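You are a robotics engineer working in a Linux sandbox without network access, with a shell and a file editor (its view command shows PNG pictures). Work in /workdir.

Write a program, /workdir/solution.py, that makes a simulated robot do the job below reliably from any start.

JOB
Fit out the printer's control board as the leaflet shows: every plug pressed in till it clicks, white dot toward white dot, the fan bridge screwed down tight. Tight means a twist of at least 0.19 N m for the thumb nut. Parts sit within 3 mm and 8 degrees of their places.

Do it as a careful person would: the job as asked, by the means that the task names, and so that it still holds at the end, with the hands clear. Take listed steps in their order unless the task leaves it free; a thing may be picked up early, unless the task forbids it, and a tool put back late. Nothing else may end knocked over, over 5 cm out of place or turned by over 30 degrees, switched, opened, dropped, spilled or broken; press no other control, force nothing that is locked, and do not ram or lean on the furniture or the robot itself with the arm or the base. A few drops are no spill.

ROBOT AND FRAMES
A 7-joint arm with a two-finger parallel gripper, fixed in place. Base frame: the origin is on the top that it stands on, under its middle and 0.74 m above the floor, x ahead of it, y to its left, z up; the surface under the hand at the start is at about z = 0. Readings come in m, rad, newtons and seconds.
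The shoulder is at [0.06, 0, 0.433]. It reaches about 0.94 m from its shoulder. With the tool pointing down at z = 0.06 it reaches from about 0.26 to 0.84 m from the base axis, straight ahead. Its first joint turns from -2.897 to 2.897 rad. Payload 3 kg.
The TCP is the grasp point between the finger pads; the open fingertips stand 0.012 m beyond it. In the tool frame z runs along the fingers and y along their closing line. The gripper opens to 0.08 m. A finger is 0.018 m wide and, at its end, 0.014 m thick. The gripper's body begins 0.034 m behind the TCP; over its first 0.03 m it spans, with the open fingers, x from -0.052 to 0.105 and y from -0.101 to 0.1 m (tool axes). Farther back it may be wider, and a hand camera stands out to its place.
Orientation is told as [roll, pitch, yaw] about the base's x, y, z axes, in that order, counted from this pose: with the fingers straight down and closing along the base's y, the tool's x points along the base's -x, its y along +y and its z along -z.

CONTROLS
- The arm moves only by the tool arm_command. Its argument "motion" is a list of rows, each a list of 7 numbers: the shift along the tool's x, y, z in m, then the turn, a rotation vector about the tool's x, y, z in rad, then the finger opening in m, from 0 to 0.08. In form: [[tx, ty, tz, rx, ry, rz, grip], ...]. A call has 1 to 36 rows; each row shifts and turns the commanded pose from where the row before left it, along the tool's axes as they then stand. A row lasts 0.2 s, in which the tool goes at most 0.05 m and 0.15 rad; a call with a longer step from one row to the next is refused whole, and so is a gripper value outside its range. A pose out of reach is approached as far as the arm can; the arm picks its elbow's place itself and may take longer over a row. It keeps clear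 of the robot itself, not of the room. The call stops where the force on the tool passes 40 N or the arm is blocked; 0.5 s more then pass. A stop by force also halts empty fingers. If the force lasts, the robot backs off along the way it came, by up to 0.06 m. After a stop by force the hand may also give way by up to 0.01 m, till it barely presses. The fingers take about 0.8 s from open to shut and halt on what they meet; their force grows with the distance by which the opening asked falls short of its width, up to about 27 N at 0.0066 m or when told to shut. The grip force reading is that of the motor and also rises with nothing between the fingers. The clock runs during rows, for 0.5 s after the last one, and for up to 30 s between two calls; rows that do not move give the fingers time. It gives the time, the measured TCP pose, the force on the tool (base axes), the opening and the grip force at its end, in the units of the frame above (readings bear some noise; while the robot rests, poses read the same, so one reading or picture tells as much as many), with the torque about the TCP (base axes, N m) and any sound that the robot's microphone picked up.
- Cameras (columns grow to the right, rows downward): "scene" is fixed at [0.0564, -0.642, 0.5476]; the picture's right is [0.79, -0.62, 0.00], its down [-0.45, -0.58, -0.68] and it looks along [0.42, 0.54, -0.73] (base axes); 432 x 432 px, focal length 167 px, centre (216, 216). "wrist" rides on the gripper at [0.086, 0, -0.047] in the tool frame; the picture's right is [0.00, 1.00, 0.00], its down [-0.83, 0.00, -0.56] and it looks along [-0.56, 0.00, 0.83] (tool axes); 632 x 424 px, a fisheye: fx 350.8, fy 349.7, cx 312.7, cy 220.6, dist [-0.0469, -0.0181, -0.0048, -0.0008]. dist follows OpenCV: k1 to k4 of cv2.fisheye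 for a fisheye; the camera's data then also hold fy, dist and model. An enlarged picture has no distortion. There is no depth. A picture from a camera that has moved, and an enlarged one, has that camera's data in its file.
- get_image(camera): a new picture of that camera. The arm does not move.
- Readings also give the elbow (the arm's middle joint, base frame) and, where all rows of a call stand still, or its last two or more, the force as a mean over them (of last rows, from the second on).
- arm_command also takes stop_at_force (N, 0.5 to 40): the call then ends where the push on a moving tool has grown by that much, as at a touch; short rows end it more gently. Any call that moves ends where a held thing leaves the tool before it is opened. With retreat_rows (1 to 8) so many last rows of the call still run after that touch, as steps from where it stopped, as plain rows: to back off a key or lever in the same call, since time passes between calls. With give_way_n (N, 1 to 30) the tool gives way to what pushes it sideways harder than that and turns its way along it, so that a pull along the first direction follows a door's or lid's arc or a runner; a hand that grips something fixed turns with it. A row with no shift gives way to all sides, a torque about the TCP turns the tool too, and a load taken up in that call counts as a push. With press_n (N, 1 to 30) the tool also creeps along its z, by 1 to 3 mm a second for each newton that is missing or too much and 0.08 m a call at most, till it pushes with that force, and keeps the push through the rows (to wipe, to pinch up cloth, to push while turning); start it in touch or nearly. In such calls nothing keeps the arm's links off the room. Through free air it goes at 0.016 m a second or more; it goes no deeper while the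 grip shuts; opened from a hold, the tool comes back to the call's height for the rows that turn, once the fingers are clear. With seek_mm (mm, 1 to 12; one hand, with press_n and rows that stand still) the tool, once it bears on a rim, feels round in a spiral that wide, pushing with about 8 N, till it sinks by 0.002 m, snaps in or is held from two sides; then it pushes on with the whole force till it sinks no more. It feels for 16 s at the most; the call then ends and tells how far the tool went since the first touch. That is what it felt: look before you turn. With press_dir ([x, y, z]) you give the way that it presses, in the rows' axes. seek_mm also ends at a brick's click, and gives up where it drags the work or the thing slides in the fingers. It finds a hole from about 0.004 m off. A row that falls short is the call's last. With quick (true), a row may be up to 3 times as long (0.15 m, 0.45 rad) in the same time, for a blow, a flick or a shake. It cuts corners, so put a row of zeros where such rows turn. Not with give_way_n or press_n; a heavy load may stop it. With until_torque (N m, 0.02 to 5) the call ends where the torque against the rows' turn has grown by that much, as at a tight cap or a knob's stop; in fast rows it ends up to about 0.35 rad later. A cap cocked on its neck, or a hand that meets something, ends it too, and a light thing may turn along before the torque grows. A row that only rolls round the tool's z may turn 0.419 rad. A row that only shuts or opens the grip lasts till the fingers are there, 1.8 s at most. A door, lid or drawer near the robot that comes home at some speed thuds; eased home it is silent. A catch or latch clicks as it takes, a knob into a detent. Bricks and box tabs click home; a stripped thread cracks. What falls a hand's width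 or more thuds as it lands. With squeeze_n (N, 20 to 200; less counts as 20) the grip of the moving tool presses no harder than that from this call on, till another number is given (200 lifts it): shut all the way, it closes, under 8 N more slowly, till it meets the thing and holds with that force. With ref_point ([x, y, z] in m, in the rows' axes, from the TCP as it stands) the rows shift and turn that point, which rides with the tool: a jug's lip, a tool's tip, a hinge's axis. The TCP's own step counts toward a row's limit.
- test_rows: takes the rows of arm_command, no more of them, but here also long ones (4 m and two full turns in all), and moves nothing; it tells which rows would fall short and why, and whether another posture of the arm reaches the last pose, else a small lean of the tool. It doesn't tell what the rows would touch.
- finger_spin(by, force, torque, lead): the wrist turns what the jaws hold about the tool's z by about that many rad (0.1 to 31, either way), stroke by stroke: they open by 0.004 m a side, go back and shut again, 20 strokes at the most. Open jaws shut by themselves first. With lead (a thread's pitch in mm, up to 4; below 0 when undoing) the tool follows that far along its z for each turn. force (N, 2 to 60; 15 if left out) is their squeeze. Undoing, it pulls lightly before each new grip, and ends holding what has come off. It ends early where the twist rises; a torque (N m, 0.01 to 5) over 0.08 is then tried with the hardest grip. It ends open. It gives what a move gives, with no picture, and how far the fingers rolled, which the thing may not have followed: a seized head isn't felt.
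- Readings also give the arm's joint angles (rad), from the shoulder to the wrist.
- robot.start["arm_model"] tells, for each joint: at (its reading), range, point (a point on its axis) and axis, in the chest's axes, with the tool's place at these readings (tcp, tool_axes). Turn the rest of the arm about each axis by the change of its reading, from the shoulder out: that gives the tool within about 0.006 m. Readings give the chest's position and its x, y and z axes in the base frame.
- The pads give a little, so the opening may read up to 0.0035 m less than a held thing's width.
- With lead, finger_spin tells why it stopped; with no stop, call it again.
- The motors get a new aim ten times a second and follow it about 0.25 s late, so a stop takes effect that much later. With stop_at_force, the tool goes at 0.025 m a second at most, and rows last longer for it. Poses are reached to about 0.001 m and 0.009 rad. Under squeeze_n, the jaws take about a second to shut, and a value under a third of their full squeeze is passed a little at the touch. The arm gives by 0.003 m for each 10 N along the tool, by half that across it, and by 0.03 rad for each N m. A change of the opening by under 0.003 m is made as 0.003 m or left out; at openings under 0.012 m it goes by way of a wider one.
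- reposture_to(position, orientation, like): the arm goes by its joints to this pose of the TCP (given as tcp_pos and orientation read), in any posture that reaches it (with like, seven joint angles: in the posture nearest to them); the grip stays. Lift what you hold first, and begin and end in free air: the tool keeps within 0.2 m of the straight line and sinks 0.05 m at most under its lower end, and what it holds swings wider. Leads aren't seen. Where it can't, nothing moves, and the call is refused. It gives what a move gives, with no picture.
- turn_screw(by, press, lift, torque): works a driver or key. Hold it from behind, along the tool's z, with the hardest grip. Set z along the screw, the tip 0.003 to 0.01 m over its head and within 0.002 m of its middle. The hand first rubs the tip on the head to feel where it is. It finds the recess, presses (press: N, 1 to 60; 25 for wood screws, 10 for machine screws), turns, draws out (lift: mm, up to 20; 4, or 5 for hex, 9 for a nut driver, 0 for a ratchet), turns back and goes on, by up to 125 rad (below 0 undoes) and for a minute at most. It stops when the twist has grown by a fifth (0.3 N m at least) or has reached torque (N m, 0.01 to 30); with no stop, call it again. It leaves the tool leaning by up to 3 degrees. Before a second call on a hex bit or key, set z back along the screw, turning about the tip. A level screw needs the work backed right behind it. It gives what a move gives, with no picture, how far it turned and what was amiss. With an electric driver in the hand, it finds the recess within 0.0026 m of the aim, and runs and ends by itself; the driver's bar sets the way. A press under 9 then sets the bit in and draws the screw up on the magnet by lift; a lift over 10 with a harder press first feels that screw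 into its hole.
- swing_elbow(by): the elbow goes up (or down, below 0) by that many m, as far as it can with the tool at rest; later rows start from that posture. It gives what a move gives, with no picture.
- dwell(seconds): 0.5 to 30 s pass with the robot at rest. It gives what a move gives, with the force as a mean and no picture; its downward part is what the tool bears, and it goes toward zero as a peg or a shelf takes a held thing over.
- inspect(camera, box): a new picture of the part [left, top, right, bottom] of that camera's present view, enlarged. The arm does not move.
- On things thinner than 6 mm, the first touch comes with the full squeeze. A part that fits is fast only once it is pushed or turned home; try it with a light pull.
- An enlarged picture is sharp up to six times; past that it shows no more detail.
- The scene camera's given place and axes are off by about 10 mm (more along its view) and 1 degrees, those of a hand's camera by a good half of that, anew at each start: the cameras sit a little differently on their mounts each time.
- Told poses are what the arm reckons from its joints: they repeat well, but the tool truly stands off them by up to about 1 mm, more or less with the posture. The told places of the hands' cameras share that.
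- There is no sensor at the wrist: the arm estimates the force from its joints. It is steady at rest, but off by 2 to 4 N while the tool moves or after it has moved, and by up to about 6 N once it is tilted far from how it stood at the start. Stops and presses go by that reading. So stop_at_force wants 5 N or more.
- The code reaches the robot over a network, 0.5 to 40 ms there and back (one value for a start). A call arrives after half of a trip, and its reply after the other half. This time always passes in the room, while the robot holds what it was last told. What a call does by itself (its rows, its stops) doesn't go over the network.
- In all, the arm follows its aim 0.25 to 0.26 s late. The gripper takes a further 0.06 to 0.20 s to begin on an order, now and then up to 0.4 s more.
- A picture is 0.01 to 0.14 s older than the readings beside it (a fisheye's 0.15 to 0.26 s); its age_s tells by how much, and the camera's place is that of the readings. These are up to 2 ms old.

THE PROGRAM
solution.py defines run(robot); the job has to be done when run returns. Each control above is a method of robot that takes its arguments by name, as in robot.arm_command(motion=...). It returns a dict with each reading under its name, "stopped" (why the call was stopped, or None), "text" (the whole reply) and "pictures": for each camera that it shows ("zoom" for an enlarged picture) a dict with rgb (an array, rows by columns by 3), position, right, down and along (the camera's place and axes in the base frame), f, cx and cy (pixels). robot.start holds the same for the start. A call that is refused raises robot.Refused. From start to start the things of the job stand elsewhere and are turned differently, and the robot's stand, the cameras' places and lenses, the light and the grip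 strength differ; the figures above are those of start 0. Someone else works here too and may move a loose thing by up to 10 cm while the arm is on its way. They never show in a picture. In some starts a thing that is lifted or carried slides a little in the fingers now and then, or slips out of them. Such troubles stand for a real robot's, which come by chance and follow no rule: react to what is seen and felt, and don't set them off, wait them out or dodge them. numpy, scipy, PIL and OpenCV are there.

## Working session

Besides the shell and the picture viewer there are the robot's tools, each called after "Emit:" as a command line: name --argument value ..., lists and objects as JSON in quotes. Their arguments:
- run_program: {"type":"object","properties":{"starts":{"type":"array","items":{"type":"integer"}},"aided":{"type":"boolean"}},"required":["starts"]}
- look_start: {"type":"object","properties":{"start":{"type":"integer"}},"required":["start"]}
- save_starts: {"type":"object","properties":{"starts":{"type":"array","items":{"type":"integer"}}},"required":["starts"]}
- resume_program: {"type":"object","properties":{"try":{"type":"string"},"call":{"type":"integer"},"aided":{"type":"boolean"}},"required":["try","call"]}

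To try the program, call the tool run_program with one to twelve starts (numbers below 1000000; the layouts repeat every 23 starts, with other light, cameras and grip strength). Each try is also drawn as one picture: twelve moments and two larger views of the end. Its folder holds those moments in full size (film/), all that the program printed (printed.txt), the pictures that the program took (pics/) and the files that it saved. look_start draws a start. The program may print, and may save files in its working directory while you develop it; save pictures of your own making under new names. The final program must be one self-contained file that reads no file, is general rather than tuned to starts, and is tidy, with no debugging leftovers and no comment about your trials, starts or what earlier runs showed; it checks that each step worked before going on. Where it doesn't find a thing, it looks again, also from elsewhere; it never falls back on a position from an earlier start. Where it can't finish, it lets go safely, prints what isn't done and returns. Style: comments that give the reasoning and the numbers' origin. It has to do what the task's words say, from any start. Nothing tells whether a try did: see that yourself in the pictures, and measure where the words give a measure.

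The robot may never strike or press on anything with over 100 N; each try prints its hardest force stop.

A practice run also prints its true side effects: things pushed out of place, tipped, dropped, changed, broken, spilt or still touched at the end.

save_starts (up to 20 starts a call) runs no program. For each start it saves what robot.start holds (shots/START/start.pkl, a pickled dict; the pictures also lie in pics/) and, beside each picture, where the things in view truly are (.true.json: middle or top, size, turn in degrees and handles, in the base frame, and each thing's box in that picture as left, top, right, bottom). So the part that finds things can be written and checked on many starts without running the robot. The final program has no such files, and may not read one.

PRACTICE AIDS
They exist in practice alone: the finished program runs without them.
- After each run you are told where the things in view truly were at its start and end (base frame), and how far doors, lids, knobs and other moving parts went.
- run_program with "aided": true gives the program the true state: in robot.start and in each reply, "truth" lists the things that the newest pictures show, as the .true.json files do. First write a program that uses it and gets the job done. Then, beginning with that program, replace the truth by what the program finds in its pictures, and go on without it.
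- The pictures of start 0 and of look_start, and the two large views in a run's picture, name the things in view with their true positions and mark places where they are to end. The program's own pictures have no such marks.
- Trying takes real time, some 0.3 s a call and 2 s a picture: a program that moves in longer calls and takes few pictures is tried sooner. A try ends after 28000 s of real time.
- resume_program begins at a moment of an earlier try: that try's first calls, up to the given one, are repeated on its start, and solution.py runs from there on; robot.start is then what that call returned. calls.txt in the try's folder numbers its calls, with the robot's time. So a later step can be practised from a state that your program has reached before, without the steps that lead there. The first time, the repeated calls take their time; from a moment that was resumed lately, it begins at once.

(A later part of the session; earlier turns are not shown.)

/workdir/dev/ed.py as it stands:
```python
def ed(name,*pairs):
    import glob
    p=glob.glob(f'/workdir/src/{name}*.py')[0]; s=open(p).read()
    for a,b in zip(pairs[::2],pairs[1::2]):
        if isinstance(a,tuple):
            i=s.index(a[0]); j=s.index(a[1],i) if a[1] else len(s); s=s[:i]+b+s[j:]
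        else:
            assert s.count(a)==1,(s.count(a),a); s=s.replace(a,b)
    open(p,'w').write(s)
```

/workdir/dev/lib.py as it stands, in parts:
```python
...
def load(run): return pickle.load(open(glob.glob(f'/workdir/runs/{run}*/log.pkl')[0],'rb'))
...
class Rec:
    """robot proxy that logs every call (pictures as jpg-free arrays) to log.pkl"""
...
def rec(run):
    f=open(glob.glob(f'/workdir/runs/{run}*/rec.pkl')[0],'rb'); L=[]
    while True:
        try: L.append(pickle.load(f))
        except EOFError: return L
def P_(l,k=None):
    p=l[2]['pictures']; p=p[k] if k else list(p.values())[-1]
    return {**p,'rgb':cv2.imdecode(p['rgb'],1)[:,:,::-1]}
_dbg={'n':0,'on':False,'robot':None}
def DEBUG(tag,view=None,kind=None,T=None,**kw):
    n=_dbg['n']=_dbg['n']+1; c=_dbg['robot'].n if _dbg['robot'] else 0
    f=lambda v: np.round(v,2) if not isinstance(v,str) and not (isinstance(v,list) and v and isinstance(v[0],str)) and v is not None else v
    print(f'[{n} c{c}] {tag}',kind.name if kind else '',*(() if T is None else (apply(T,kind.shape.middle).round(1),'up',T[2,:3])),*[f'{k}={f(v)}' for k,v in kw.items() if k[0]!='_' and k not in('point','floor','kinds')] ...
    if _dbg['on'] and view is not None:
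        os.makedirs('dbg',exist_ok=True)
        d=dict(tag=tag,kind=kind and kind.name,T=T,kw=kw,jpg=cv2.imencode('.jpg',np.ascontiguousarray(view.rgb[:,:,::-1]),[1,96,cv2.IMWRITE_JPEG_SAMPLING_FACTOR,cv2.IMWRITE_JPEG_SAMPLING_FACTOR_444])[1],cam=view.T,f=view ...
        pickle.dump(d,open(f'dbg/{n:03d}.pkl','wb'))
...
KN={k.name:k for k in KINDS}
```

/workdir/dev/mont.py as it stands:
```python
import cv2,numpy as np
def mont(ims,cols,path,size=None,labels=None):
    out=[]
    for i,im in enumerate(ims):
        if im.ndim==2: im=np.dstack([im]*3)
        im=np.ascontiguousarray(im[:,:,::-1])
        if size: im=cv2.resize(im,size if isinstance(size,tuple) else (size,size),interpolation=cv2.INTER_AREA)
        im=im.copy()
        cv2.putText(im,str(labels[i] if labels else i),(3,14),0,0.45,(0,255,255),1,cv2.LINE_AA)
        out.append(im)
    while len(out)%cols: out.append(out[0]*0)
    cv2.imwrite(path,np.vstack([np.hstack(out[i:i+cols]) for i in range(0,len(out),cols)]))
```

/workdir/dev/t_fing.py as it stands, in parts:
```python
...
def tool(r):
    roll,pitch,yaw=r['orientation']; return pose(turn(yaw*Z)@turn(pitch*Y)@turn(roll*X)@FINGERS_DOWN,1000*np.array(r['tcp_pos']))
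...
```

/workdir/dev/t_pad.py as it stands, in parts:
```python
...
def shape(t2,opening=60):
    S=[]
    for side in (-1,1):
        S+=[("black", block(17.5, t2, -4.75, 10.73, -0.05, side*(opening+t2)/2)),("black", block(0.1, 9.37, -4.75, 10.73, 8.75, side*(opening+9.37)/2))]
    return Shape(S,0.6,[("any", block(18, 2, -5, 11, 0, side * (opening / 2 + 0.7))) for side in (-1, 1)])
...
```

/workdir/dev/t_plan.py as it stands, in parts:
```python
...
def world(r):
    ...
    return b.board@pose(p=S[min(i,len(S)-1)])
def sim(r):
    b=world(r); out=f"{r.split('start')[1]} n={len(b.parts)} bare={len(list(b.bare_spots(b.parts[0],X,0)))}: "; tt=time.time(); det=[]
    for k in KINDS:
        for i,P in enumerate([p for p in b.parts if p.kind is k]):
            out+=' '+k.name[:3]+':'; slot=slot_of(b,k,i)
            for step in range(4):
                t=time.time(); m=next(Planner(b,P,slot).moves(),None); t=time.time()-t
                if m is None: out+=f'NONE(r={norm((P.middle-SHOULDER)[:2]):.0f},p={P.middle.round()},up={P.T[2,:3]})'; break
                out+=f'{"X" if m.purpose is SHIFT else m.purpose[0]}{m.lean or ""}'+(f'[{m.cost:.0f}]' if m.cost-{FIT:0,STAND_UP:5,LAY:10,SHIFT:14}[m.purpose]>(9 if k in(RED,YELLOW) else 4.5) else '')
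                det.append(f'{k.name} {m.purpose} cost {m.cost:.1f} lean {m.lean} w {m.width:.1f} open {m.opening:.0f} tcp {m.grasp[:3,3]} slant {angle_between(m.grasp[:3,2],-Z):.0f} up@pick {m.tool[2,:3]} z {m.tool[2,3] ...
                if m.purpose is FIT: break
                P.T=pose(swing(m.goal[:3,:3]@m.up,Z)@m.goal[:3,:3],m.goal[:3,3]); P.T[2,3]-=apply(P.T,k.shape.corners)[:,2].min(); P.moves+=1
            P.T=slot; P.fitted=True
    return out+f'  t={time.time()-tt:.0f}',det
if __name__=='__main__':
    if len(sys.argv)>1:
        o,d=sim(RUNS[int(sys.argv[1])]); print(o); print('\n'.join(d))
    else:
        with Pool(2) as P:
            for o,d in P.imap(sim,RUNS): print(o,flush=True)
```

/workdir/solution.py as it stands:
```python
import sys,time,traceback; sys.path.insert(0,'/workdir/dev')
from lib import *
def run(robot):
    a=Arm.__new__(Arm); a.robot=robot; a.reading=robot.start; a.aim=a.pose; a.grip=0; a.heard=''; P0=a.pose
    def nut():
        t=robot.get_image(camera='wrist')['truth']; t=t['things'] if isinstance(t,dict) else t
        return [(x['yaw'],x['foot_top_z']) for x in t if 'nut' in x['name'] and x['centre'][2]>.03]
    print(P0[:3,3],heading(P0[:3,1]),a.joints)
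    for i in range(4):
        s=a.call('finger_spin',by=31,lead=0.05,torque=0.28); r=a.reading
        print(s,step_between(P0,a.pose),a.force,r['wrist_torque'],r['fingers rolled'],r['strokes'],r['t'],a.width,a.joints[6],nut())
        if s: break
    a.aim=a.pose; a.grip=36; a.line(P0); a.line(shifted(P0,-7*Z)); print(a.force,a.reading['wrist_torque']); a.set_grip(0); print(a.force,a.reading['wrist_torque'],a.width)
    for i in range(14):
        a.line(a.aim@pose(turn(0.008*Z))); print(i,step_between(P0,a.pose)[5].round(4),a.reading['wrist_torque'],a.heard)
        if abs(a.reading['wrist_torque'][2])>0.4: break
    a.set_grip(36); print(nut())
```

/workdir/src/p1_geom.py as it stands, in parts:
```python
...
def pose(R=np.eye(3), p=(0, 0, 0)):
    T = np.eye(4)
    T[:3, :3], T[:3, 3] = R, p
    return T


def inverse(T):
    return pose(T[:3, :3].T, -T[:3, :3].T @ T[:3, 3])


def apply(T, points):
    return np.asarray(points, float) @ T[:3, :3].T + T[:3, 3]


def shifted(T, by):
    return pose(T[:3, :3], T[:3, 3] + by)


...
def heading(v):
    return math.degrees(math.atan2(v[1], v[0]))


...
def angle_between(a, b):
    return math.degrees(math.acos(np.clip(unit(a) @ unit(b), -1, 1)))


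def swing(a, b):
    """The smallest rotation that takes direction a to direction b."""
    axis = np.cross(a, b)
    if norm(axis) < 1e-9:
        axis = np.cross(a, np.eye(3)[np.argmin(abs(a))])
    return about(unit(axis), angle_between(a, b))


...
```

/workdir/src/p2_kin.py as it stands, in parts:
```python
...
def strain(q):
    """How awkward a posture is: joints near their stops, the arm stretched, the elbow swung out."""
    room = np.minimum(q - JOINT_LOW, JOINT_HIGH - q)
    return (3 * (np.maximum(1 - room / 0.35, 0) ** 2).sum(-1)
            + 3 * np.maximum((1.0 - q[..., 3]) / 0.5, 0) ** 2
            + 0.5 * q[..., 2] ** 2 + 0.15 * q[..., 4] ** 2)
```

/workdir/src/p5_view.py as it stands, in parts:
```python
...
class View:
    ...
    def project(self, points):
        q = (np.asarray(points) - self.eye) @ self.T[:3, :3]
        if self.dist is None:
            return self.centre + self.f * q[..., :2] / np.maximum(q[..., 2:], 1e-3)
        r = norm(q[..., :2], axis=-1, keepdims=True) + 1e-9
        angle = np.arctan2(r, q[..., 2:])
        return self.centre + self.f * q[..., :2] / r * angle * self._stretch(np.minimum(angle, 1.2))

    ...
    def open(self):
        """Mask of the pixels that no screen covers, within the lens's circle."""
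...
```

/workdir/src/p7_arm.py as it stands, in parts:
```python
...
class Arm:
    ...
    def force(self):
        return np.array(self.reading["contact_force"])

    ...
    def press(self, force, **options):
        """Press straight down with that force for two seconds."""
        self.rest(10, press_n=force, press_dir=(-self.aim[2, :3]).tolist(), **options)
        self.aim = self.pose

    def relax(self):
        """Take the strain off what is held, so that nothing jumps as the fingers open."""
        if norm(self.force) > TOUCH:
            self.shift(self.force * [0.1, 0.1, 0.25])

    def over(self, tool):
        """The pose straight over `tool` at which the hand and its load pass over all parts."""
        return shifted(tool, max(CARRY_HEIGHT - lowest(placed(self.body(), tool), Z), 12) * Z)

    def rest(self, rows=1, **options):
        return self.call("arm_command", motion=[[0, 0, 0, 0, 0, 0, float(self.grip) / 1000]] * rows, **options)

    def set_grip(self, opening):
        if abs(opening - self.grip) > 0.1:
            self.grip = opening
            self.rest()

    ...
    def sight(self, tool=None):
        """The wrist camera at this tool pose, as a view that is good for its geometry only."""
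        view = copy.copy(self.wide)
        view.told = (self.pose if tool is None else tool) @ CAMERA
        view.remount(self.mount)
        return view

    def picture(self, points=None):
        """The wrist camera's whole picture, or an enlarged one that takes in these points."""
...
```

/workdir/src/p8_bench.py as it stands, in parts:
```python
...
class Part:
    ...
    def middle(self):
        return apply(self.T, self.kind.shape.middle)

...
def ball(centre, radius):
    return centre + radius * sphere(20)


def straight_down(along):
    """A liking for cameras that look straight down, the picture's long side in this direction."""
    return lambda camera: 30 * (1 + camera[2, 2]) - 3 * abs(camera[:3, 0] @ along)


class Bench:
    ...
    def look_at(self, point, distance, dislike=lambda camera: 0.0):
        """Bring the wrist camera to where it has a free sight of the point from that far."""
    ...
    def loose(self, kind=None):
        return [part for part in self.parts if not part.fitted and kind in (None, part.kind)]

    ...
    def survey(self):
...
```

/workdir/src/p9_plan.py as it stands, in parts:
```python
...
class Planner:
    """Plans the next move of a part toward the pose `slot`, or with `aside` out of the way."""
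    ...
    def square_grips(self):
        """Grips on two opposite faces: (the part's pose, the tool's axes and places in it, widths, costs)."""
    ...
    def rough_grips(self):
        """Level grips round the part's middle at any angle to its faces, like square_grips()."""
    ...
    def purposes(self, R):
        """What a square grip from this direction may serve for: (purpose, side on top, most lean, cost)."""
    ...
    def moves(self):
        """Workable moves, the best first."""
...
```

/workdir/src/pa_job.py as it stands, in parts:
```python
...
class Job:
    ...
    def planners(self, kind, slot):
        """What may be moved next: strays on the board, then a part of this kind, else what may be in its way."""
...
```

```bash
cd /workdir/dev; cat > /tmp/e4.py <<'E'
import sys; sys.path.insert(0,'/workdir/dev')
from ed import ed
ed('p7',('    def press(','    def over('),'''    def press(self, force, **options):
        """Press straight down with that force for two seconds."""
        if not self.rest(10, press_n=force, press_dir=(-self.aim[2, :3]).tolist(), **options):
            self.aim = shifted(self.pose, -GIVE * self.force[2] * Z)

''','4 + 0.35 * norm(self.force):     # the arm gives by 0.3 mm a newton','4 + GIVE * norm(self.force):',
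'SHARPEST = ','GIVE = 0.33         # mm by which the arm gives for each newton\nSHARPEST = ')
ed('pa','        arm.relax()\n','')
E
python /tmp/e4.py
cat > sol_dev.py <<'E'
import sys,time,traceback; sys.path.insert(0,'/workdir/dev')
import lib
from lib import *
def run(robot):
    out=sys.stdout; sys.stdout=open('log.txt','w'); t0=time.time()
    robot=Rec(robot); J=lib.Job; jobs=[]
    def make(r):
        j=J(r); jobs.append(j); lib._dbg.update(on=True,robot=robot,arm=j.arm,job=j); return j
    lib.Job=make
    try: lib.run(robot)
    except Exception: traceback.print_exc(file=sys.stdout); print('CRASH')
    try: audit(robot,jobs[0])
    except Exception: traceback.print_exc(file=sys.stdout)
    print('END done',jobs[0].done,'real',round(time.time()-t0),'cpu',round(time.process_time()),'calls',robot.n)
    sys.stdout.flush(); sys.stdout=out
E
cat >> lib.py <<'E'
def audit(robot,j):
    """aided runs: where the parts truly are, in the true board's frame"""
    if 'truth' not in robot.start: return
    j.arm.set_grip(60); j.bench.look_at(j.bench.board[:3,3],300,straight_down(j.bench.board[:3,0])); seen={}
    DEBUG('final',j.bench.picture(apply(j.bench.board,rim(236,156,0,2))))
    for x in (-70,70):
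        u=j.arm.sight().project(ball(apply(j.bench.board,(x,0,20)),75)); w=np.r_[np.maximum(u.min(0),0),np.minimum(u.max(0),j.arm.wide.size)]
        t=robot.inspect(camera='wrist',box=w.round().astype(int).tolist())['truth']; t=t['things'] if isinstance(t,dict) else t
        for x in t: seen[x['name'],tuple(x['centre'])]=x
    B=[x for x in seen.values() if 'board' in x['name']]; Bi=inverse(j.bench.board)
    print('AUDIT',' | '.join('%s %s %.0f'%(x['name'][:5],(apply(Bi,np.array(x['centre'])*1000)).round().astype(int).tolist(),(x.get('yaw',0)-heading(j.bench.board[:3,0])+180)%360-180) for x in sorted(seen.values(),key=lambda x:x['name'])))
E
python - <<'E'
import re
s=open('/workdir/dev/lib.py').read()
s=s.replace("""    if _dbg['on'] and view is not None:""","""    if _dbg['on'] and tag in('DONE','MISHAP','START'):
        j=_dbg['job']; os.makedirs('state',exist_ok=True); b=j.bench
        pickle.dump(dict(board=b.board,leaflet=b.leaflet,holders=[h[2] for h in b.holders],bare=b.bare,parts=[(p.kind.name,p.T,p.rating,p.fitted,p.moves) for p in b.parts],mount=j.arm.mount,done=j.done,aim=j.arm.aim,grip=j.arm.grip,joints=j.arm.joints,failed=b.failed_grips),open(f'state/{c}.pkl','wb'))
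    if _dbg['on'] and view is not None:""")
s+='''def restore(j,run,call):
    d=pickle.load(open(f'/workdir/runs/{run}/state/{call}.pkl','rb')); b=j.bench
    b.board,b.leaflet,b.bare,b.failed_grips=d['board'],d['leaflet'],d['bare'],d['failed']; b.holders=[(*H,T) for H,T in zip((DRIVER_HOLDER,PLUG_HOLDER),d['holders'])]; b.parts=[]
    for n,T,r,f,m in d['parts']: P=Part(KN[n],T,r); P.fitted=f; P.moves=m; b.parts.append(P)
    j.arm.mount,j.done,j.arm.aim,j.arm.grip=d['mount'],d['done'],d['aim'],d['grip']; return d
def offline(run,call):
    """a Job in the state saved at that call, with no robot"""
    from types import SimpleNamespace as NS
    l=pickle.load(open(f'/workdir/runs/{run}/rec.pkl','rb')); st=dict(l[2]); st['pictures']={k:P_(l,k) for k in st['pictures']}
    j=Job(NS(start=st)); d=restore(j,run,call); j.arm.reading={**st,'joint angles':d['joints']}; return j
'''
open('/workdir/dev/lib.py','w').write(s)
s=open('/workdir/dev/t_plan.py').read()
a=s.index('def sim(r)'); b=s.index("if __name__")
s=s[:a]+'''def sim(r):
    b=world(r); out=f"{r.split('start')[1]} n={len(b.parts)}: "; tt=time.time(); det=[]
    j=Job.__new__(Job); j.bench=b; j.arm=b.arm; j.part=None
    for k0,place,depth in STEPS:
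        if not b.loose(k0): continue
        out+=' '+k0.name[:3]+':'; slot=b.board@pose(p=place)
        for step in range(8):
            m=None
            for pl in j.planners(k0,slot):
                m=next(pl.moves(),None)
                if m: break
            if m is None: P=b.loose(k0)[0]; out+=f'NONE(r={norm((P.middle-SHOULDER)[:2]):.0f},p={P.middle.round()},up={P.T[2,:3]})'; break
            P=j.part=pl.part; k=P.kind
            out+=(f'({k.name[:3]})' if pl.aside else '')+f'{"X" if m.purpose is SHIFT else m.purpose[0]}{m.lean or ""}'+(f'[{m.cost:.0f}]' if m.cost-{FIT:0,STAND_UP:5,LAY:10,SHIFT:14}[m.purpose]>(11 if k in(RED,YELLOW) else 5.5) else '')
            det.append(f'{k.name} {m.purpose} cost {m.cost:.1f} lean {m.lean} w {m.width:.1f} open {m.opening:.0f} tcp {m.grasp[:3,3]} slant {angle_between(m.grasp[:3,2],-Z):.0f} up@pick {m.tool[2,:3]} z {m.tool[2,3]:.1f} strain {strain(m.posture):.1f} {strain(m.goal_posture):.1f}')
            if m.purpose is FIT: break
            P.T=pose(swing(m.goal[:3,:3]@m.up,Z)@m.goal[:3,:3],m.goal[:3,3]); P.T[2,3]-=apply(P.T,k.shape.corners)[:,2].min(); P.moves+=1
        P.T=slot; P.fitted=True
    return out+f'  t={time.time()-tt:.0f}',det
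'''+s[b:]
open('/workdir/dev/t_plan.py','w').write(s)
E
cat > build.py <<'E'
"""build.py final|dev -> /workdir/solution.py"""
import sys,glob,re,shutil
if sys.argv[1]=='dev': shutil.copy('/workdir/dev/sol_dev.py','/workdir/solution.py'); sys.exit()
parts=[open(f).read().strip('\n') for f in sorted(glob.glob('/workdir/src/p*.py'))]
s='\n\n\n'.join(parts)+'\n'
s=''.join(l for l in s.splitlines(True) if not l.lstrip().startswith('DEBUG(') and not l.rstrip().endswith('# DEBUG'))
assert 'DEBUG' not in s; compile(s,'solution.py','exec')
open(sys.argv[2] if len(sys.argv)>2 else '/workdir/solution.py','w').write(s); print(s.count('\n'),'lines')
E
python - <<'E'
import sys; sys.path.insert(0,'/workdir/dev')
from ed import ed
ed('pa','''        self.bench.survey()
''','''        self.bench.survey()
        DEBUG("START", count=[len(self.bench.loose(kind)) for kind in KINDS], t=self.arm.reading["t"])
''')
E
python build.py final /tmp/s.py; python build.py dev; timeout 570 python t_plan.py 2>&1 | grep -E "NONE|\(|rror" 
```

```text
2130 lines
6 n=18:  blu:Xl4[18]sf blu:XX[21]X[26]s10[11]s4f blu:s4f blu:(red)X8f gol:lsf gre:s9f gre:s3f gre:s5f red:lf4 yel:f4 rel:s4f wir:f fir:f spa:f spa:f fan:f thu:f thu:f  t=9
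7 n=17:  blu:lsf blu:s4f blu:lsf blu:l5sf gre:sf gre:s3f gre:(fir)ssf red:lf4 yel:lf rel:ls1f wir:f fir:f spa:f spa:f fan:f thu:f thu:f  t=9
18 n=16:  blu:lsf blu:s6f blu:s4f gol:s4f gre:ls2f gre:s[13]f gre:(fir)sl4[16]s2f red:lf4 yel:l2f wir:f[7] fir:f spa:f spa:f fan:f thu:f thu:f  t=11
20 n=16:  blu:sf blu:lsf blu:s12f gol:s6f gre:ls2f gre:s4f gre:(wir)sl11s2f red:lf yel:lf rel:s3f wir:f fir:f spa:f fan:f thu:f thu:f  t=7
22 n=16:  blu:lss[14]f blu:s4f blu:lsf gol:s1f gre:s1f gre:ls2f gre:s8f red:f4[11] yel:(fan)slf rel:s4f wir:f fir:f spa:f spa:f fan:f thu:f  t=7
```

```bash
cd /workdir/dev; python - <<'E'
from ed import ed
ed('p9','''        if slant < 75 and (kind.lean or upright and self.aside):
            yield STAND_UP, Z, kind.lean, 5 + 0.01 * slant + 4 * moves * upright
''','''        if slant < 75 and (self.may_shift if upright else kind.lean):
            yield STAND_UP, Z, kind.lean, 5 + 0.01 * slant + 5 * (not kind.lean)
''','''        shift = [(SHIFT, self.part.T[2, :3], 14, 9 + 5 * self.part.moves)]
        uses = [(grip, self.purposes(grip[1])) for grip in self.square_grips()] + [(grip, shift) for grip in self.rough_grips()]
''','''        uses = [(grip, self.purposes(grip[1])) for grip in self.square_grips()]
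        if self.may_shift:
            uses += [(grip, [(SHIFT, self.part.T[2, :3], 14, 11)]) for grip in self.rough_grips()]
''','''        self.slot, self.aside = slot, aside
''','''        self.slot, self.aside = slot, aside
        self.may_shift = aside or not part.moves       # once in the open, a part gains little by another place
''')
ed('pa','''        yield from (Planner(bench, part, slot) for part in wanted if part.moves < 4)
''','''        yield from (Planner(bench, part, slot) for part in wanted)
''','''                wanted[0].moves = 0
''','','''        yield from (Planner(bench, part, slot) for part in wanted if part.moves >= 4)
''','''        yield Planner(bench, wanted[0], slot, aside=True)
''')
E
python t_plan.py 6 | head -1;  python t_plan.py 22 | head -1
```

```text
6 n=18:  blu:Xl4[18]sf blu:Xs4f blu:l14[23]sf blu:s4f gol:lsf gre:s9f gre:s3f gre:s5f red:X8lf4 yel:f4 rel:s4f wir:f fir:f spa:f spa:f fan:f thu:f thu:f  t=10
22 n=16:  blu:lss4f blu:lsf blu:f gol:s1f gre:s1f gre:ls2f gre:s8f red:f4[11] yel:(fan)slf rel:s4f wir:f fir:f spa:f spa:f fan:f thu:f  t=9
```

Emit:
run_program --starts '[0,3,18,22]' --aided true

```text
start 0: the program ran to its end; ended at 1455 s after 854 calls; force stops 0; side effects: none; picture: runs/019_start0/film.png
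truly, at the start (base frame, m): fan bridge middle [0.331, -0.376, 0.007], turned -45.0 degrees; white spacer middle [0.411, -0.045, 0.017], turned -120.0 degrees; white spacer middle [0.495, -0.465, 0.017], turned 52.0 degrees; blue motor driver middle [0.222, -0.271, 0.008], turned 120.0 degrees; blue motor driver middle [0.339, -0.178, 0.011], turned 153.0 degrees; blue motor driver middle [0.293, -0.046, 0.008], turned -70.0 degrees; blue motor driver middle [0.171, -0.203, 0.014], turned -59.0 degrees; gold motor driver middle [0.371, -0.142, 0.009], turned 135.0 degrees; green terminal plug middle [0.233, -0.466, 0.008], turned 148.0 degrees; green terminal plug middle [0.577, -0.649, 0.008], turned -82.0 degrees; green terminal plug middle [0.288, -0.58, 0.008], turned -158.0 degrees; red fuse middle [0.477, -0.518, 0.003], turned -81.0 degrees; yellow fuse middle [0.536, -0.25, 0.003], turned 57.0 degrees; orange relay middle [0.245, 0.028, 0.009], turned 149.0 degrees; wireless module middle [0.694, -0.477, 0.026], turned -50.0 degrees; teal firmware stick middle [0.625, -0.502, 0.027], turned -50.0 degrees
truly, at the end (base frame, m): fan bridge middle [0.449, -0.258, 0.052], turned -45.0 degrees; blue motor driver middle [0.404, -0.213, 0.023], turned -45.0 degrees; blue motor driver middle [0.449, -0.258, 0.023], turned -45.0 degrees; green terminal plug middle [0.331, -0.246, 0.022], turned -45.0 degrees; green terminal plug middle [0.368, -0.283, 0.022], turned -45.0 degrees; green terminal plug middle [0.349, -0.264, 0.022], turned -45.0 degrees; red fuse middle [0.388, -0.303, 0.02], turned -46.0 degrees; yellow fuse middle [0.403, -0.318, 0.021], turned -46.0 degrees; orange relay middle [0.423, -0.338, 0.023], turned -45.0 degrees; wireless module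 middle [0.445, -0.36, 0.031], turned -45.0 degrees; teal firmware stick middle [0.463, -0.378, 0.032], turned -45.0 degrees; thumb nut middle [0.517, -0.326, 0.056], turned 148.0 degrees; thumb nut middle [0.381, -0.19, 0.056], turned -134.0 degrees; leaflet middle [0.667, -0.155, 0.133], turned -34.0 degrees; plug holder middle [0.623, -0.445, 0.006], turned -50.0 degrees; driver holder middle [0.157, -0.161, 0.006], turned -48.0 degrees

start 3: the program ran to its end; ended at 971 s after 667 calls; force stops 0; side effects: none; picture: runs/019_start3/film.png
truly, at the start (base frame, m): fan bridge middle [0.383, 0.151, 0.007], turned 3.0 degrees; white spacer middle [0.395, 0.092, 0.017], turned 43.0 degrees; white spacer middle [0.517, 0.418, 0.017], turned 123.0 degrees; blue motor driver middle [0.368, 0.383, 0.012], turned 175.0 degrees; blue motor driver middle [0.348, 0.058, 0.008], turned -81.0 degrees; blue motor driver middle [0.239, 0.401, 0.008], turned 105.0 degrees; blue motor driver middle [0.148, 0.414, 0.008], turned -130.0 degrees; gold motor driver middle [0.274, 0.321, 0.012], turned -93.0 degrees; green terminal plug middle [0.546, 0.017, 0.008], turned 0.0 degrees; green terminal plug middle [0.521, 0.378, 0.012], turned 17.0 degrees; green terminal plug middle [0.62, 0.323, 0.014], turned 139.0 degrees; red fuse middle [0.566, 0.269, 0.009], turned -174.0 degrees; yellow fuse middle [0.785, 0.244, 0.003], turned -28.0 degrees; orange relay middle [0.285, 0.064, 0.009], turned 125.0 degrees; wireless module middle [0.73, 0.305, 0.026], turned 0.0 degrees; teal firmware stick middle [0.705, 0.235, 0.027], turned 0.0 degrees
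truly, at the end (base frame, m): fan bridge middle [0.383, 0.151, 0.007], turned 3.0 degrees; white spacer middle [0.395, 0.092, 0.017], turned 43.0 degrees; blue motor driver middle [0.336, 0.335, 0.023], turned -1.0 degrees; blue motor driver middle [0.432, 0.335, 0.023], turned 0.0 degrees; blue motor driver middle [0.368, 0.335, 0.023], turned -1.0 degrees; blue motor driver middle [0.4, 0.335, 0.023], turned 0.0 degrees; gold motor driver middle [0.464, 0.335, 0.023], turned 0.0 degrees; green terminal plug middle [0.36, 0.26, 0.022], turned 0.0 degrees; green terminal plug middle [0.308, 0.26, 0.022], turned 0.0 degrees; green terminal plug middle [0.334, 0.26, 0.022], turned 1.0 degrees; red fuse middle [0.388, 0.26, 0.021], turned -1.0 degrees; yellow fuse middle [0.409, 0.26, 0.02], turned 0.0 degrees; orange relay middle [0.438, 0.26, 0.023], turned 0.0 degrees; wireless module middle [0.729, 0.305, 0.026], turned 0.0 degrees; teal firmware stick middle [0.705, 0.235, 0.027], turned 0.0 degrees; thumb nut middle [0.262, 0.238, 0.007], turned 9.0 degrees

start 18: the program ran to its end; ended at 1700 s after 951 calls; force stops 2, the hardest at 40 N; side effects: none; picture: runs/019_start18/film.png
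truly, at the start (base frame, m): fan bridge middle [0.621, 0.168, 0.007], turned 2.0 degrees; white spacer middle [0.659, 0.095, 0.017], turned -68.0 degrees; white spacer middle [0.668, 0.398, 0.017], turned -173.0 degrees; blue motor driver middle [0.298, 0.337, 0.011], turned 105.0 degrees; blue motor driver middle [0.281, 0.268, 0.014], turned -173.0 degrees; blue motor driver middle [0.177, 0.411, 0.008], turned -169.0 degrees; blue motor driver middle [0.412, 0.121, 0.008], turned 25.0 degrees; gold motor driver middle [0.329, 0.074, 0.008], turned -75.0 degrees; green terminal plug middle [0.87, 0.182, 0.008], turned -36.0 degrees; green terminal plug middle [0.771, 0.144, 0.008], turned 178.0 degrees; green terminal plug middle [0.866, 0.246, 0.014], turned -31.0 degrees; red fuse middle [0.73, 0.286, 0.009], turned -156.0 degrees; yellow fuse middle [0.648, 0.28, 0.003], turned 146.0 degrees; orange relay middle [0.612, 0.392, 0.012], turned 90.0 degrees; wireless module middle [0.844, 0.314, 0.026], turned 0.0 degrees; teal firmware stick middle [0.82, 0.244, 0.027], turned 0.0 degrees
truly, at the end (base frame, m): fan bridge middle [0.499, 0.335, 0.052], turned 0.0 degrees; blue motor driver middle [0.436, 0.335, 0.023], turned 0.0 degrees; blue motor driver middle [0.5, 0.335, 0.023], turned 0.0 degrees; green terminal plug middle [0.434, 0.26, 0.022], turned 0.0 degrees; green terminal plug middle [0.408, 0.26, 0.022], turned 0.0 degrees; green terminal plug middle [0.46, 0.26, 0.022], turned -1.0 degrees; red fuse middle [0.488, 0.26, 0.021], turned 0.0 degrees; yellow fuse middle [0.51, 0.26, 0.02], turned 0.0 degrees; orange relay middle [0.538, 0.26, 0.023], turned 0.0 degrees; wireless module middle [0.569, 0.26, 0.032], turned 0.0 degrees; teal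 firmware stick middle [0.595, 0.26, 0.032], turned -1.0 degrees; thumb nut middle [0.596, 0.335, 0.056], turned 83.0 degrees; thumb nut middle [0.404, 0.335, 0.056], turned -161.0 degrees; leaflet middle [0.447, 0.525, 0.133], turned -1.0 degrees; plug holder middle [0.774, 0.279, 0.006], turned 0.0 degrees; driver holder middle [0.222, 0.253, 0.006], turned 6.0 degrees

start 22: the program ran to its end; ended at 990 s after 713 calls; force stops 0; side effects: none; picture: runs/019_start22/film.png
truly, at the start (base frame, m): fan bridge middle [0.5, 0.068, 0.007], turned 0.0 degrees; white spacer middle [0.299, 0.035, 0.017], turned 30.0 degrees; white spacer middle [0.76, -0.072, 0.017], turned 72.0 degrees; blue motor driver middle [0.42, 0.305, 0.008], turned 78.0 degrees; blue motor driver middle [0.364, -0.05, 0.008], turned -25.0 degrees; blue motor driver middle [0.301, -0.037, 0.008], turned 165.0 degrees; blue motor driver middle [0.311, 0.301, 0.008], turned 17.0 degrees; gold motor driver middle [0.382, 0.116, 0.012], turned -49.0 degrees; green terminal plug middle [0.883, 0.0, 0.008], turned -1.0 degrees; green terminal plug middle [0.778, 0.1, 0.014], turned -136.0 degrees; green terminal plug middle [0.712, 0.252, 0.008], turned -23.0 degrees; red fuse middle [0.6, 0.002, 0.003], turned 86.0 degrees; yellow fuse middle [0.586, 0.105, 0.005], turned -90.0 degrees; orange relay middle [0.538, 0.104, 0.011], turned -97.0 degrees; wireless module middle [0.822, 0.133, 0.026], turned 2.0 degrees; teal firmware stick middle [0.8, 0.062, 0.027], turned 2.0 degrees
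truly, at the end (base frame, m): fan bridge middle [0.539, -0.06, 0.007], turned 20.0 degrees; white spacer middle [0.299, 0.035, 0.017], turned 30.0 degrees; white spacer middle [0.76, -0.072, 0.017], turned 72.0 degrees; blue motor driver middle [0.436, 0.235, 0.023], turned 0.0 degrees; blue motor driver middle [0.5, 0.235, 0.023], turned 0.0 degrees; blue motor driver middle [0.532, 0.235, 0.023], turned -1.0 degrees; blue motor driver middle [0.468, 0.235, 0.023], turned -1.0 degrees; gold motor driver middle [0.564, 0.235, 0.023], turned -2.0 degrees; green terminal plug middle [0.46, 0.16, 0.022], turned -1.0 degrees; green terminal plug middle [0.434, 0.16, 0.022], turned 1.0 degrees; green terminal plug middle [0.408, 0.16, 0.022], turned 0.0 degrees; red fuse middle [0.488, 0.16, 0.022], turned -1.0 degrees; yellow fuse middle [0.51, 0.16, 0.021], turned -1.0 degrees; orange relay middle [0.538, 0.16, 0.023], turned 0.0 degrees; wireless module middle [0.821, 0.133, 0.026], turned 2.0 degrees; teal firmware stick middle [0.799, 0.062, 0.027], turned 3.0 degrees
```

```bash
cd /workdir; cat > dev/sm.sh <<'E'
#!/bin/bash
# sm.sh RUNNUMBER : summary of each start
for d in /workdir/runs/$1_start*; do echo "== $(basename $d)"; grep -E "START|MISHAP|END|CRASH|Error|Not fin|REFUSED${2:+|$2}" $d/log.txt | sed 's/  */ /g; s/\[ /[/g; s/text=//; s/\.[0-9][0-9]*//g' | cut -c1-${W:-170}; done
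E
chmod +x dev/sm.sh; dev/sm.sh 019; grep AUDIT runs/019_start0/log.txt
```

```text
== 019_start0
[42 c49] START count=[4 1 3 1 1 1 1 1 2 1 2] t=36
END done 18 real 1394 cpu 47 calls 854
== 019_start18
[36 c43] START count=[4 1 3 1 1 1 1 1 2 1 2] t=34
REFUSED reposture_to {'position': [0, 0, 0], 'orientation': [0, 1, 2], 'like': [1, 0, -0, 2, -0, 0, -0]} from [1, 0, -0, 2, -1, 0, -3] it found no way there; nothing move
[110 c190] MISHAP refused: it found no way there; nothing moved at=[160 407 86] t=271
REFUSED reposture_to {'position': [0, 0, 0], 'orientation': [-0, 1, 2], 'like': [1, 0, -0, 2, -0, 1, -0]} from [1, 0, -0, 2, -1, 0, -3] it found no way there; nothing mov
[111 c191] MISHAP refused: it found no way there; nothing moved at=[160 407 98] t=272
REFUSED reposture_to {'position': [0, 0, 0], 'orientation': [-0, 1, 2], 'like': [1, 0, -0, 2, -0, 1, -0]} from [1, 0, -0, 2, -1, 0, -3] it found no way there; nothing mov
[112 c192] MISHAP refused: it found no way there; nothing moved at=[160 407 110] t=273
REFUSED reposture_to {'position': [0, 0, 0], 'orientation': [-0, 1, 2], 'like': [1, 0, -0, 2, -0, 1, -0]} from [1, 0, -0, 2, -1, 0, -3] it found no way there; nothing mov
[113 c193] MISHAP refused: it found no way there; nothing moved at=[160 407 122] t=273
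[142 c253] MISHAP the gold driver isn't where it was at=[400 160 80] t=359
[149 c263] MISHAP the fingers missed the gold driver at=[406 123 20. ] t=374
[306 c587] MISHAP the yellow fuse didn't click at=[510 260. 79] t=891
[386 c729] MISHAP the spacer isn't where it was at=[195 447 82] t=1102
[423 c790] MISHAP the fingers missed the fan bridge at=[629 169 16] t=1182
END done 18 real 1477 cpu 60 calls 947
== 019_start22
[35 c41] START count=[4 1 3 1 1 1 1 1 2 1 1] t=36
REFUSED reposture_to {'position': [0, 0, 0], 'orientation': [-9e-17, -0, -1], 'like': [1, 0, 0, 2, -0, 0, -3]} from [1, 0, -0, 2, -0, 1, -0] it found no way there; nothin
[46 c71] MISHAP refused: it found no way there; nothing moved at=[79 378 84] t=85
REFUSED reposture_to {'position': [0, 0, 0], 'orientation': [-0, -0, -1], 'like': [1, 0, -0, 2, -0, 0, -3]} from [1, 0, -0, 2, -0, 1, -0] it found no way there; nothing m
[47 c72] MISHAP refused: it found no way there; nothing moved at=[79 378 97] t=86
REFUSED reposture_to {'position': [0, 0, 0], 'orientation': [-0, -0, -1], 'like': [1, 0, -0, 2, -0, 0, -3]} from [1, 0, -0, 2, -0, 1, -0] it found no way there; nothing m
[48 c73] MISHAP refused: it found no way there; nothing moved at=[79 379 109. ] t=86
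REFUSED reposture_to {'position': [0, 0, 0], 'orientation': [-0, -0, -1], 'like': [1, 0, -0, 2, -0, 0, -3]} from [1, 0, -0, 2, -0, 1, -0] it found no way there; nothing m
[49 c74] MISHAP refused: it found no way there; nothing moved at=[80 378 121. ] t=87
REFUSED reposture_to {'position': [0, 0, 0], 'orientation': [-0, -0, -1], 'like': [1, 0, -0, 2, -0, 0, -3]} from [1, 0, -0, 2, -0, 1, -0] it found no way there; nothing m
[50 c75] MISHAP refused: it found no way there; nothing moved at=[79 379. 133] t=88
REFUSED reposture_to {'position': [0, 0, 0], 'orientation': [-0, -0, -1], 'like': [1, 0, -0, 2, -0, 0, -3]} from [1, 0, -0, 2, -0, 1, -0] it found no way there; nothing m
[51 c76] MISHAP refused: it found no way there; nothing moved at=[79 379 145] t=89
REFUSED reposture_to {'position': [0, 0, 0], 'orientation': [-0, -0, -1], 'like': [1, 0, -0, 2, -0, 0, -3]} from [1, 0, -0, 2, -0, 1, -0] it found no way there; nothing m
[52 c77] MISHAP refused: it found no way there; nothing moved at=[79 378 156] t=90
REFUSED reposture_to {'position': [0, 0, 0], 'orientation': [-9e-17, -0, -1], 'like': [1, 0, 0, 2, -0, 0, -3]} from [1, 0, -0, 2, -0, 1, -0] it found no way there; nothin
[80 c144] MISHAP refused: it found no way there; nothing moved at=[77 378 86] t=189
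REFUSED reposture_to {'position': [0, 0, 0], 'orientation': [-0, -0, -1], 'like': [1, 0, -0, 2, -0, 0, -3]} from [1, 0, -0, 2, -0, 1, -0] it found no way there; nothing m
[81 c145] MISHAP refused: it found no way there; nothing moved at=[77 379. 97] t=190
REFUSED reposture_to {'position': [0, 0, 0], 'orientation': [-0, -0, -1], 'like': [1, 0, -0, 2, -0, 0, -3]} from [1, 0, -0, 2, -0, 1, -0] it found no way there; nothing m
[82 c146] MISHAP refused: it found no way there; nothing moved at=[77 378 110. ] t=191
REFUSED reposture_to {'position': [0, 0, 0], 'orientation': [-0, -0, -1], 'like': [1, 0, -0, 2, -0, 0, -3]} from [1, 0, -0, 2, -0, 1, -0] it found no way there; nothing m
[83 c147] MISHAP refused: it found no way there; nothing moved at=[77 379 122. ] t=192
REFUSED reposture_to {'position': [0, 0, 0], 'orientation': [-0, -0, -1], 'like': [1, 0, -0, 2, -0, 0, -3]} from [1, 0, -0, 2, -0, 1, -0] it found no way there; nothing m
[84 c148] MISHAP refused: it found no way there; nothing moved at=[78. 379 133] t=193
REFUSED reposture_to {'position': [0, 0, 0], 'orientation': [-0, -0, -1], 'like': [1, 0, -0, 2, -0, 0, -3]} from [1, 0, -0, 2, -0, 1, -0] it found no way there; nothing m
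[85 c149] MISHAP refused: it found no way there; nothing moved at=[77 378 145] t=193
REFUSED reposture_to {'position': [0, 0, 0], 'orientation': [-0, -0, -1], 'like': [1, 0, -0, 2, -0, 0, -3]} from [1, 0, -0, 2, -0, 1, -0] it found no way there; nothing m
[86 c150] MISHAP refused: it found no way there; nothing moved at=[77 379 158. ] t=194
REFUSED reposture_to {'position': [0, -0, 0], 'orientation': [-9e-17, -0, 2], 'like': [-0, 0, 0, 2, -0, 1, -3]} from [0, 0, -0, 2, -0, 0, -0] it found no way there; nothi
[136 c254] MISHAP refused: it found no way there; nothing moved at=[449 -93 86] t=351
REFUSED reposture_to {'position': [0, -0, 0], 'orientation': [0, -0, 2], 'like': [-0, 0, 0, 2, -0, 1, -3]} from [0, 0, -0, 2, -0, 0, -0] it found no way there; nothing mo
[137 c255] MISHAP refused: it found no way there; nothing moved at=[449 -93 98] t=352
REFUSED reposture_to {'position': [0, -0, 0], 'orientation': [0, -0, 2], 'like': [-0, 0, 0, 2, -0, 1, -3]} from [0, 0, -0, 2, -0, 0, -0] it found no way there; nothing mo
[138 c256] MISHAP refused: it found no way there; nothing moved at=[449 -94 110] t=353
REFUSED reposture_to {'position': [0, -0, 0], 'orientation': [0, -0, 2], 'like': [-0, 0, 0, 2, -0, 1, -3]} from [0, 0, -0, 2, -0, 1, -0] it found no way there; nothing mo
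[139 c257] MISHAP refused: it found no way there; nothing moved at=[449 -94 122] t=354
REFUSED reposture_to {'position': [0, -0, 0], 'orientation': [0, -0, 2], 'like': [-0, 0, 0, 2, -0, 1, -3]} from [0, 0, -0, 2, -0, 1, -0] it found no way there; nothing mo
[140 c258] MISHAP refused: it found no way there; nothing moved at=[449 -94 134] t=354
REFUSED reposture_to {'position': [0, -0, 0], 'orientation': [0, -0, 2], 'like': [-0, 0, 0, 2, -0, 1, -3]} from [0, 0, -0, 2, -0, 1, -0] it found no way there; nothing mo
[141 c259] MISHAP refused: it found no way there; nothing moved at=[449 -94 146. ] t=355
REFUSED reposture_to {'position': [0, -0, 0], 'orientation': [0, -0, 2], 'like': [-0, 0, 0, 2, -0, 1, -3]} from [0, 0, -0, 2, -0, 1, -0] it found no way there; nothing mo
[142 c260] MISHAP refused: it found no way there; nothing moved at=[449 -93 158] t=356
[273 c517] MISHAP the fingers missed the relay at=[540 106 22] t=751
[322 c601] MISHAP the fingers missed the wireless module at=[821 132 48] t=892
[341 c636] MISHAP the wireless module is nowhere to be seen at=[455 319 154. ] t=929
[351 c651] MISHAP the fingers missed the wireless module at=[820 133 49] t=947
[369 c685] MISHAP the wireless module is nowhere to be seen at=[455 320. 153] t=984
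Not finished, as the wireless module is nowhere to be seen. Not fitted: wireless module, firmware stick, spacer, spacer, fan bridge, thumb nut, thumb nut
END done 11 real 855 cpu 48 calls 692
== 019_start3
[42 c49] START count=[4 1 3 1 1 1 1 1 2 1 2] t=36
REFUSED reposture_to {'position': [0, 0, 0], 'orientation': [-9e-17, -0, -0], 'like': [1, 0, 0, 2, -0, 1, -3]} from [1, 0, -0, 1, -0, 1, -0] it found no way there; nothin
[53 c71] MISHAP refused: it found no way there; nothing moved at=[159 478 85] t=78
REFUSED reposture_to {'position': [0, 0, 0], 'orientation': [-0, -0, -0], 'like': [1, 0, 0, 2, -0, 1, -3]} from [1, 0, -0, 1, -0, 1, -0] it found no way there; nothing mo
[54 c72] MISHAP refused: it found no way there; nothing moved at=[159 479. 96] t=79
REFUSED reposture_to {'position': [0, 0, 0], 'orientation': [-0, -0, -0], 'like': [1, 0, 0, 2, -0, 1, -3]} from [1, 0, -0, 1, -0, 1, -0] it found no way there; nothing mo
[55 c73] MISHAP refused: it found no way there; nothing moved at=[160. 478 109] t=80
REFUSED reposture_to {'position': [0, 0, 0], 'orientation': [-0, -0, -0], 'like': [1, 0, 0, 2, -0, 1, -3]} from [1, 0, -0, 1, -0, 1, -0] it found no way there; nothing mo
[56 c74] MISHAP refused: it found no way there; nothing moved at=[160 478 121] t=80
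REFUSED reposture_to {'position': [0, 0, 0], 'orientation': [-0, -0, -0], 'like': [1, 0, 0, 2, -0, 1, -3]} from [1, 0, -0, 1, -0, 1, -0] it found no way there; nothing mo
[57 c75] MISHAP refused: it found no way there; nothing moved at=[160. 478 133] t=81
REFUSED reposture_to {'position': [0, 0, 0], 'orientation': [-0, -0, -0], 'like': [1, 0, 0, 2, -0, 1, -3]} from [1, 0, -0, 1, -0, 1, -0] it found no way there; nothing mo
[58 c76] MISHAP refused: it found no way there; nothing moved at=[160 479 146. ] t=82
REFUSED reposture_to {'position': [0, 0, 0], 'orientation': [-0, -0, -0], 'like': [1, 0, 0, 2, -0, 1, -3]} from [1, 0, -0, 1, -0, 1, -0] it found no way there; nothing mo
[59 c77] MISHAP refused: it found no way there; nothing moved at=[159 478 157] t=83
[279 c514] MISHAP the held thing left the tool; the commanded pose is now the measured one at=[453 197 87] t=787
[287 c529] MISHAP the held thing left the tool; the commanded pose is now the measured one at=[550 160. 91] t=809
[315 c577] MISHAP the fingers missed the wireless module at=[729 305 48] t=876
[335 c615] MISHAP the wireless module is nowhere to be seen at=[444 420 153] t=920
REFUSED reposture_to {'position': [0, 0, 0], 'orientation': [0, 0, 2], 'like': [-0, 0, 0, 2, -1, 0, -0]} from [0, 0, 0, 2, -2, -0, -1] it found no way there; nothing move
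[356 c653] MISHAP the wireless module is nowhere to be seen at=[444 420 153] t=966
Not finished, as the wireless module is nowhere to be seen. Not fitted: wireless module, firmware stick, spacer, spacer, fan bridge, thumb nut, thumb nut
END done 11 real 834 cpu 43 calls 659
AUDIT blue  [-33, 36, 13] 1 | blue  [-64, 36, 13] 0 | blue  [-1, 36, 13] 0 | blue  [32, 36, 13] 0 | fan b [-1, 36, 42] 0 | gold  [63, 36, 13] -1 | green [-93, -39, 12] 0 | green [-40, -39, 12] 0 | green [-67, -39, 12] 0 | orang [38, -39, 13] 0 | red f [-12, -39, 10] -1 | teal  [94, -39, 22] 0 | thumb [95, 36, 46] -167 | white [-96, 36, 18] -77 | white [95, 36, 18] 134 | wirel [69, -39, 21] 0 | yello [9, -39, 11] -1
```

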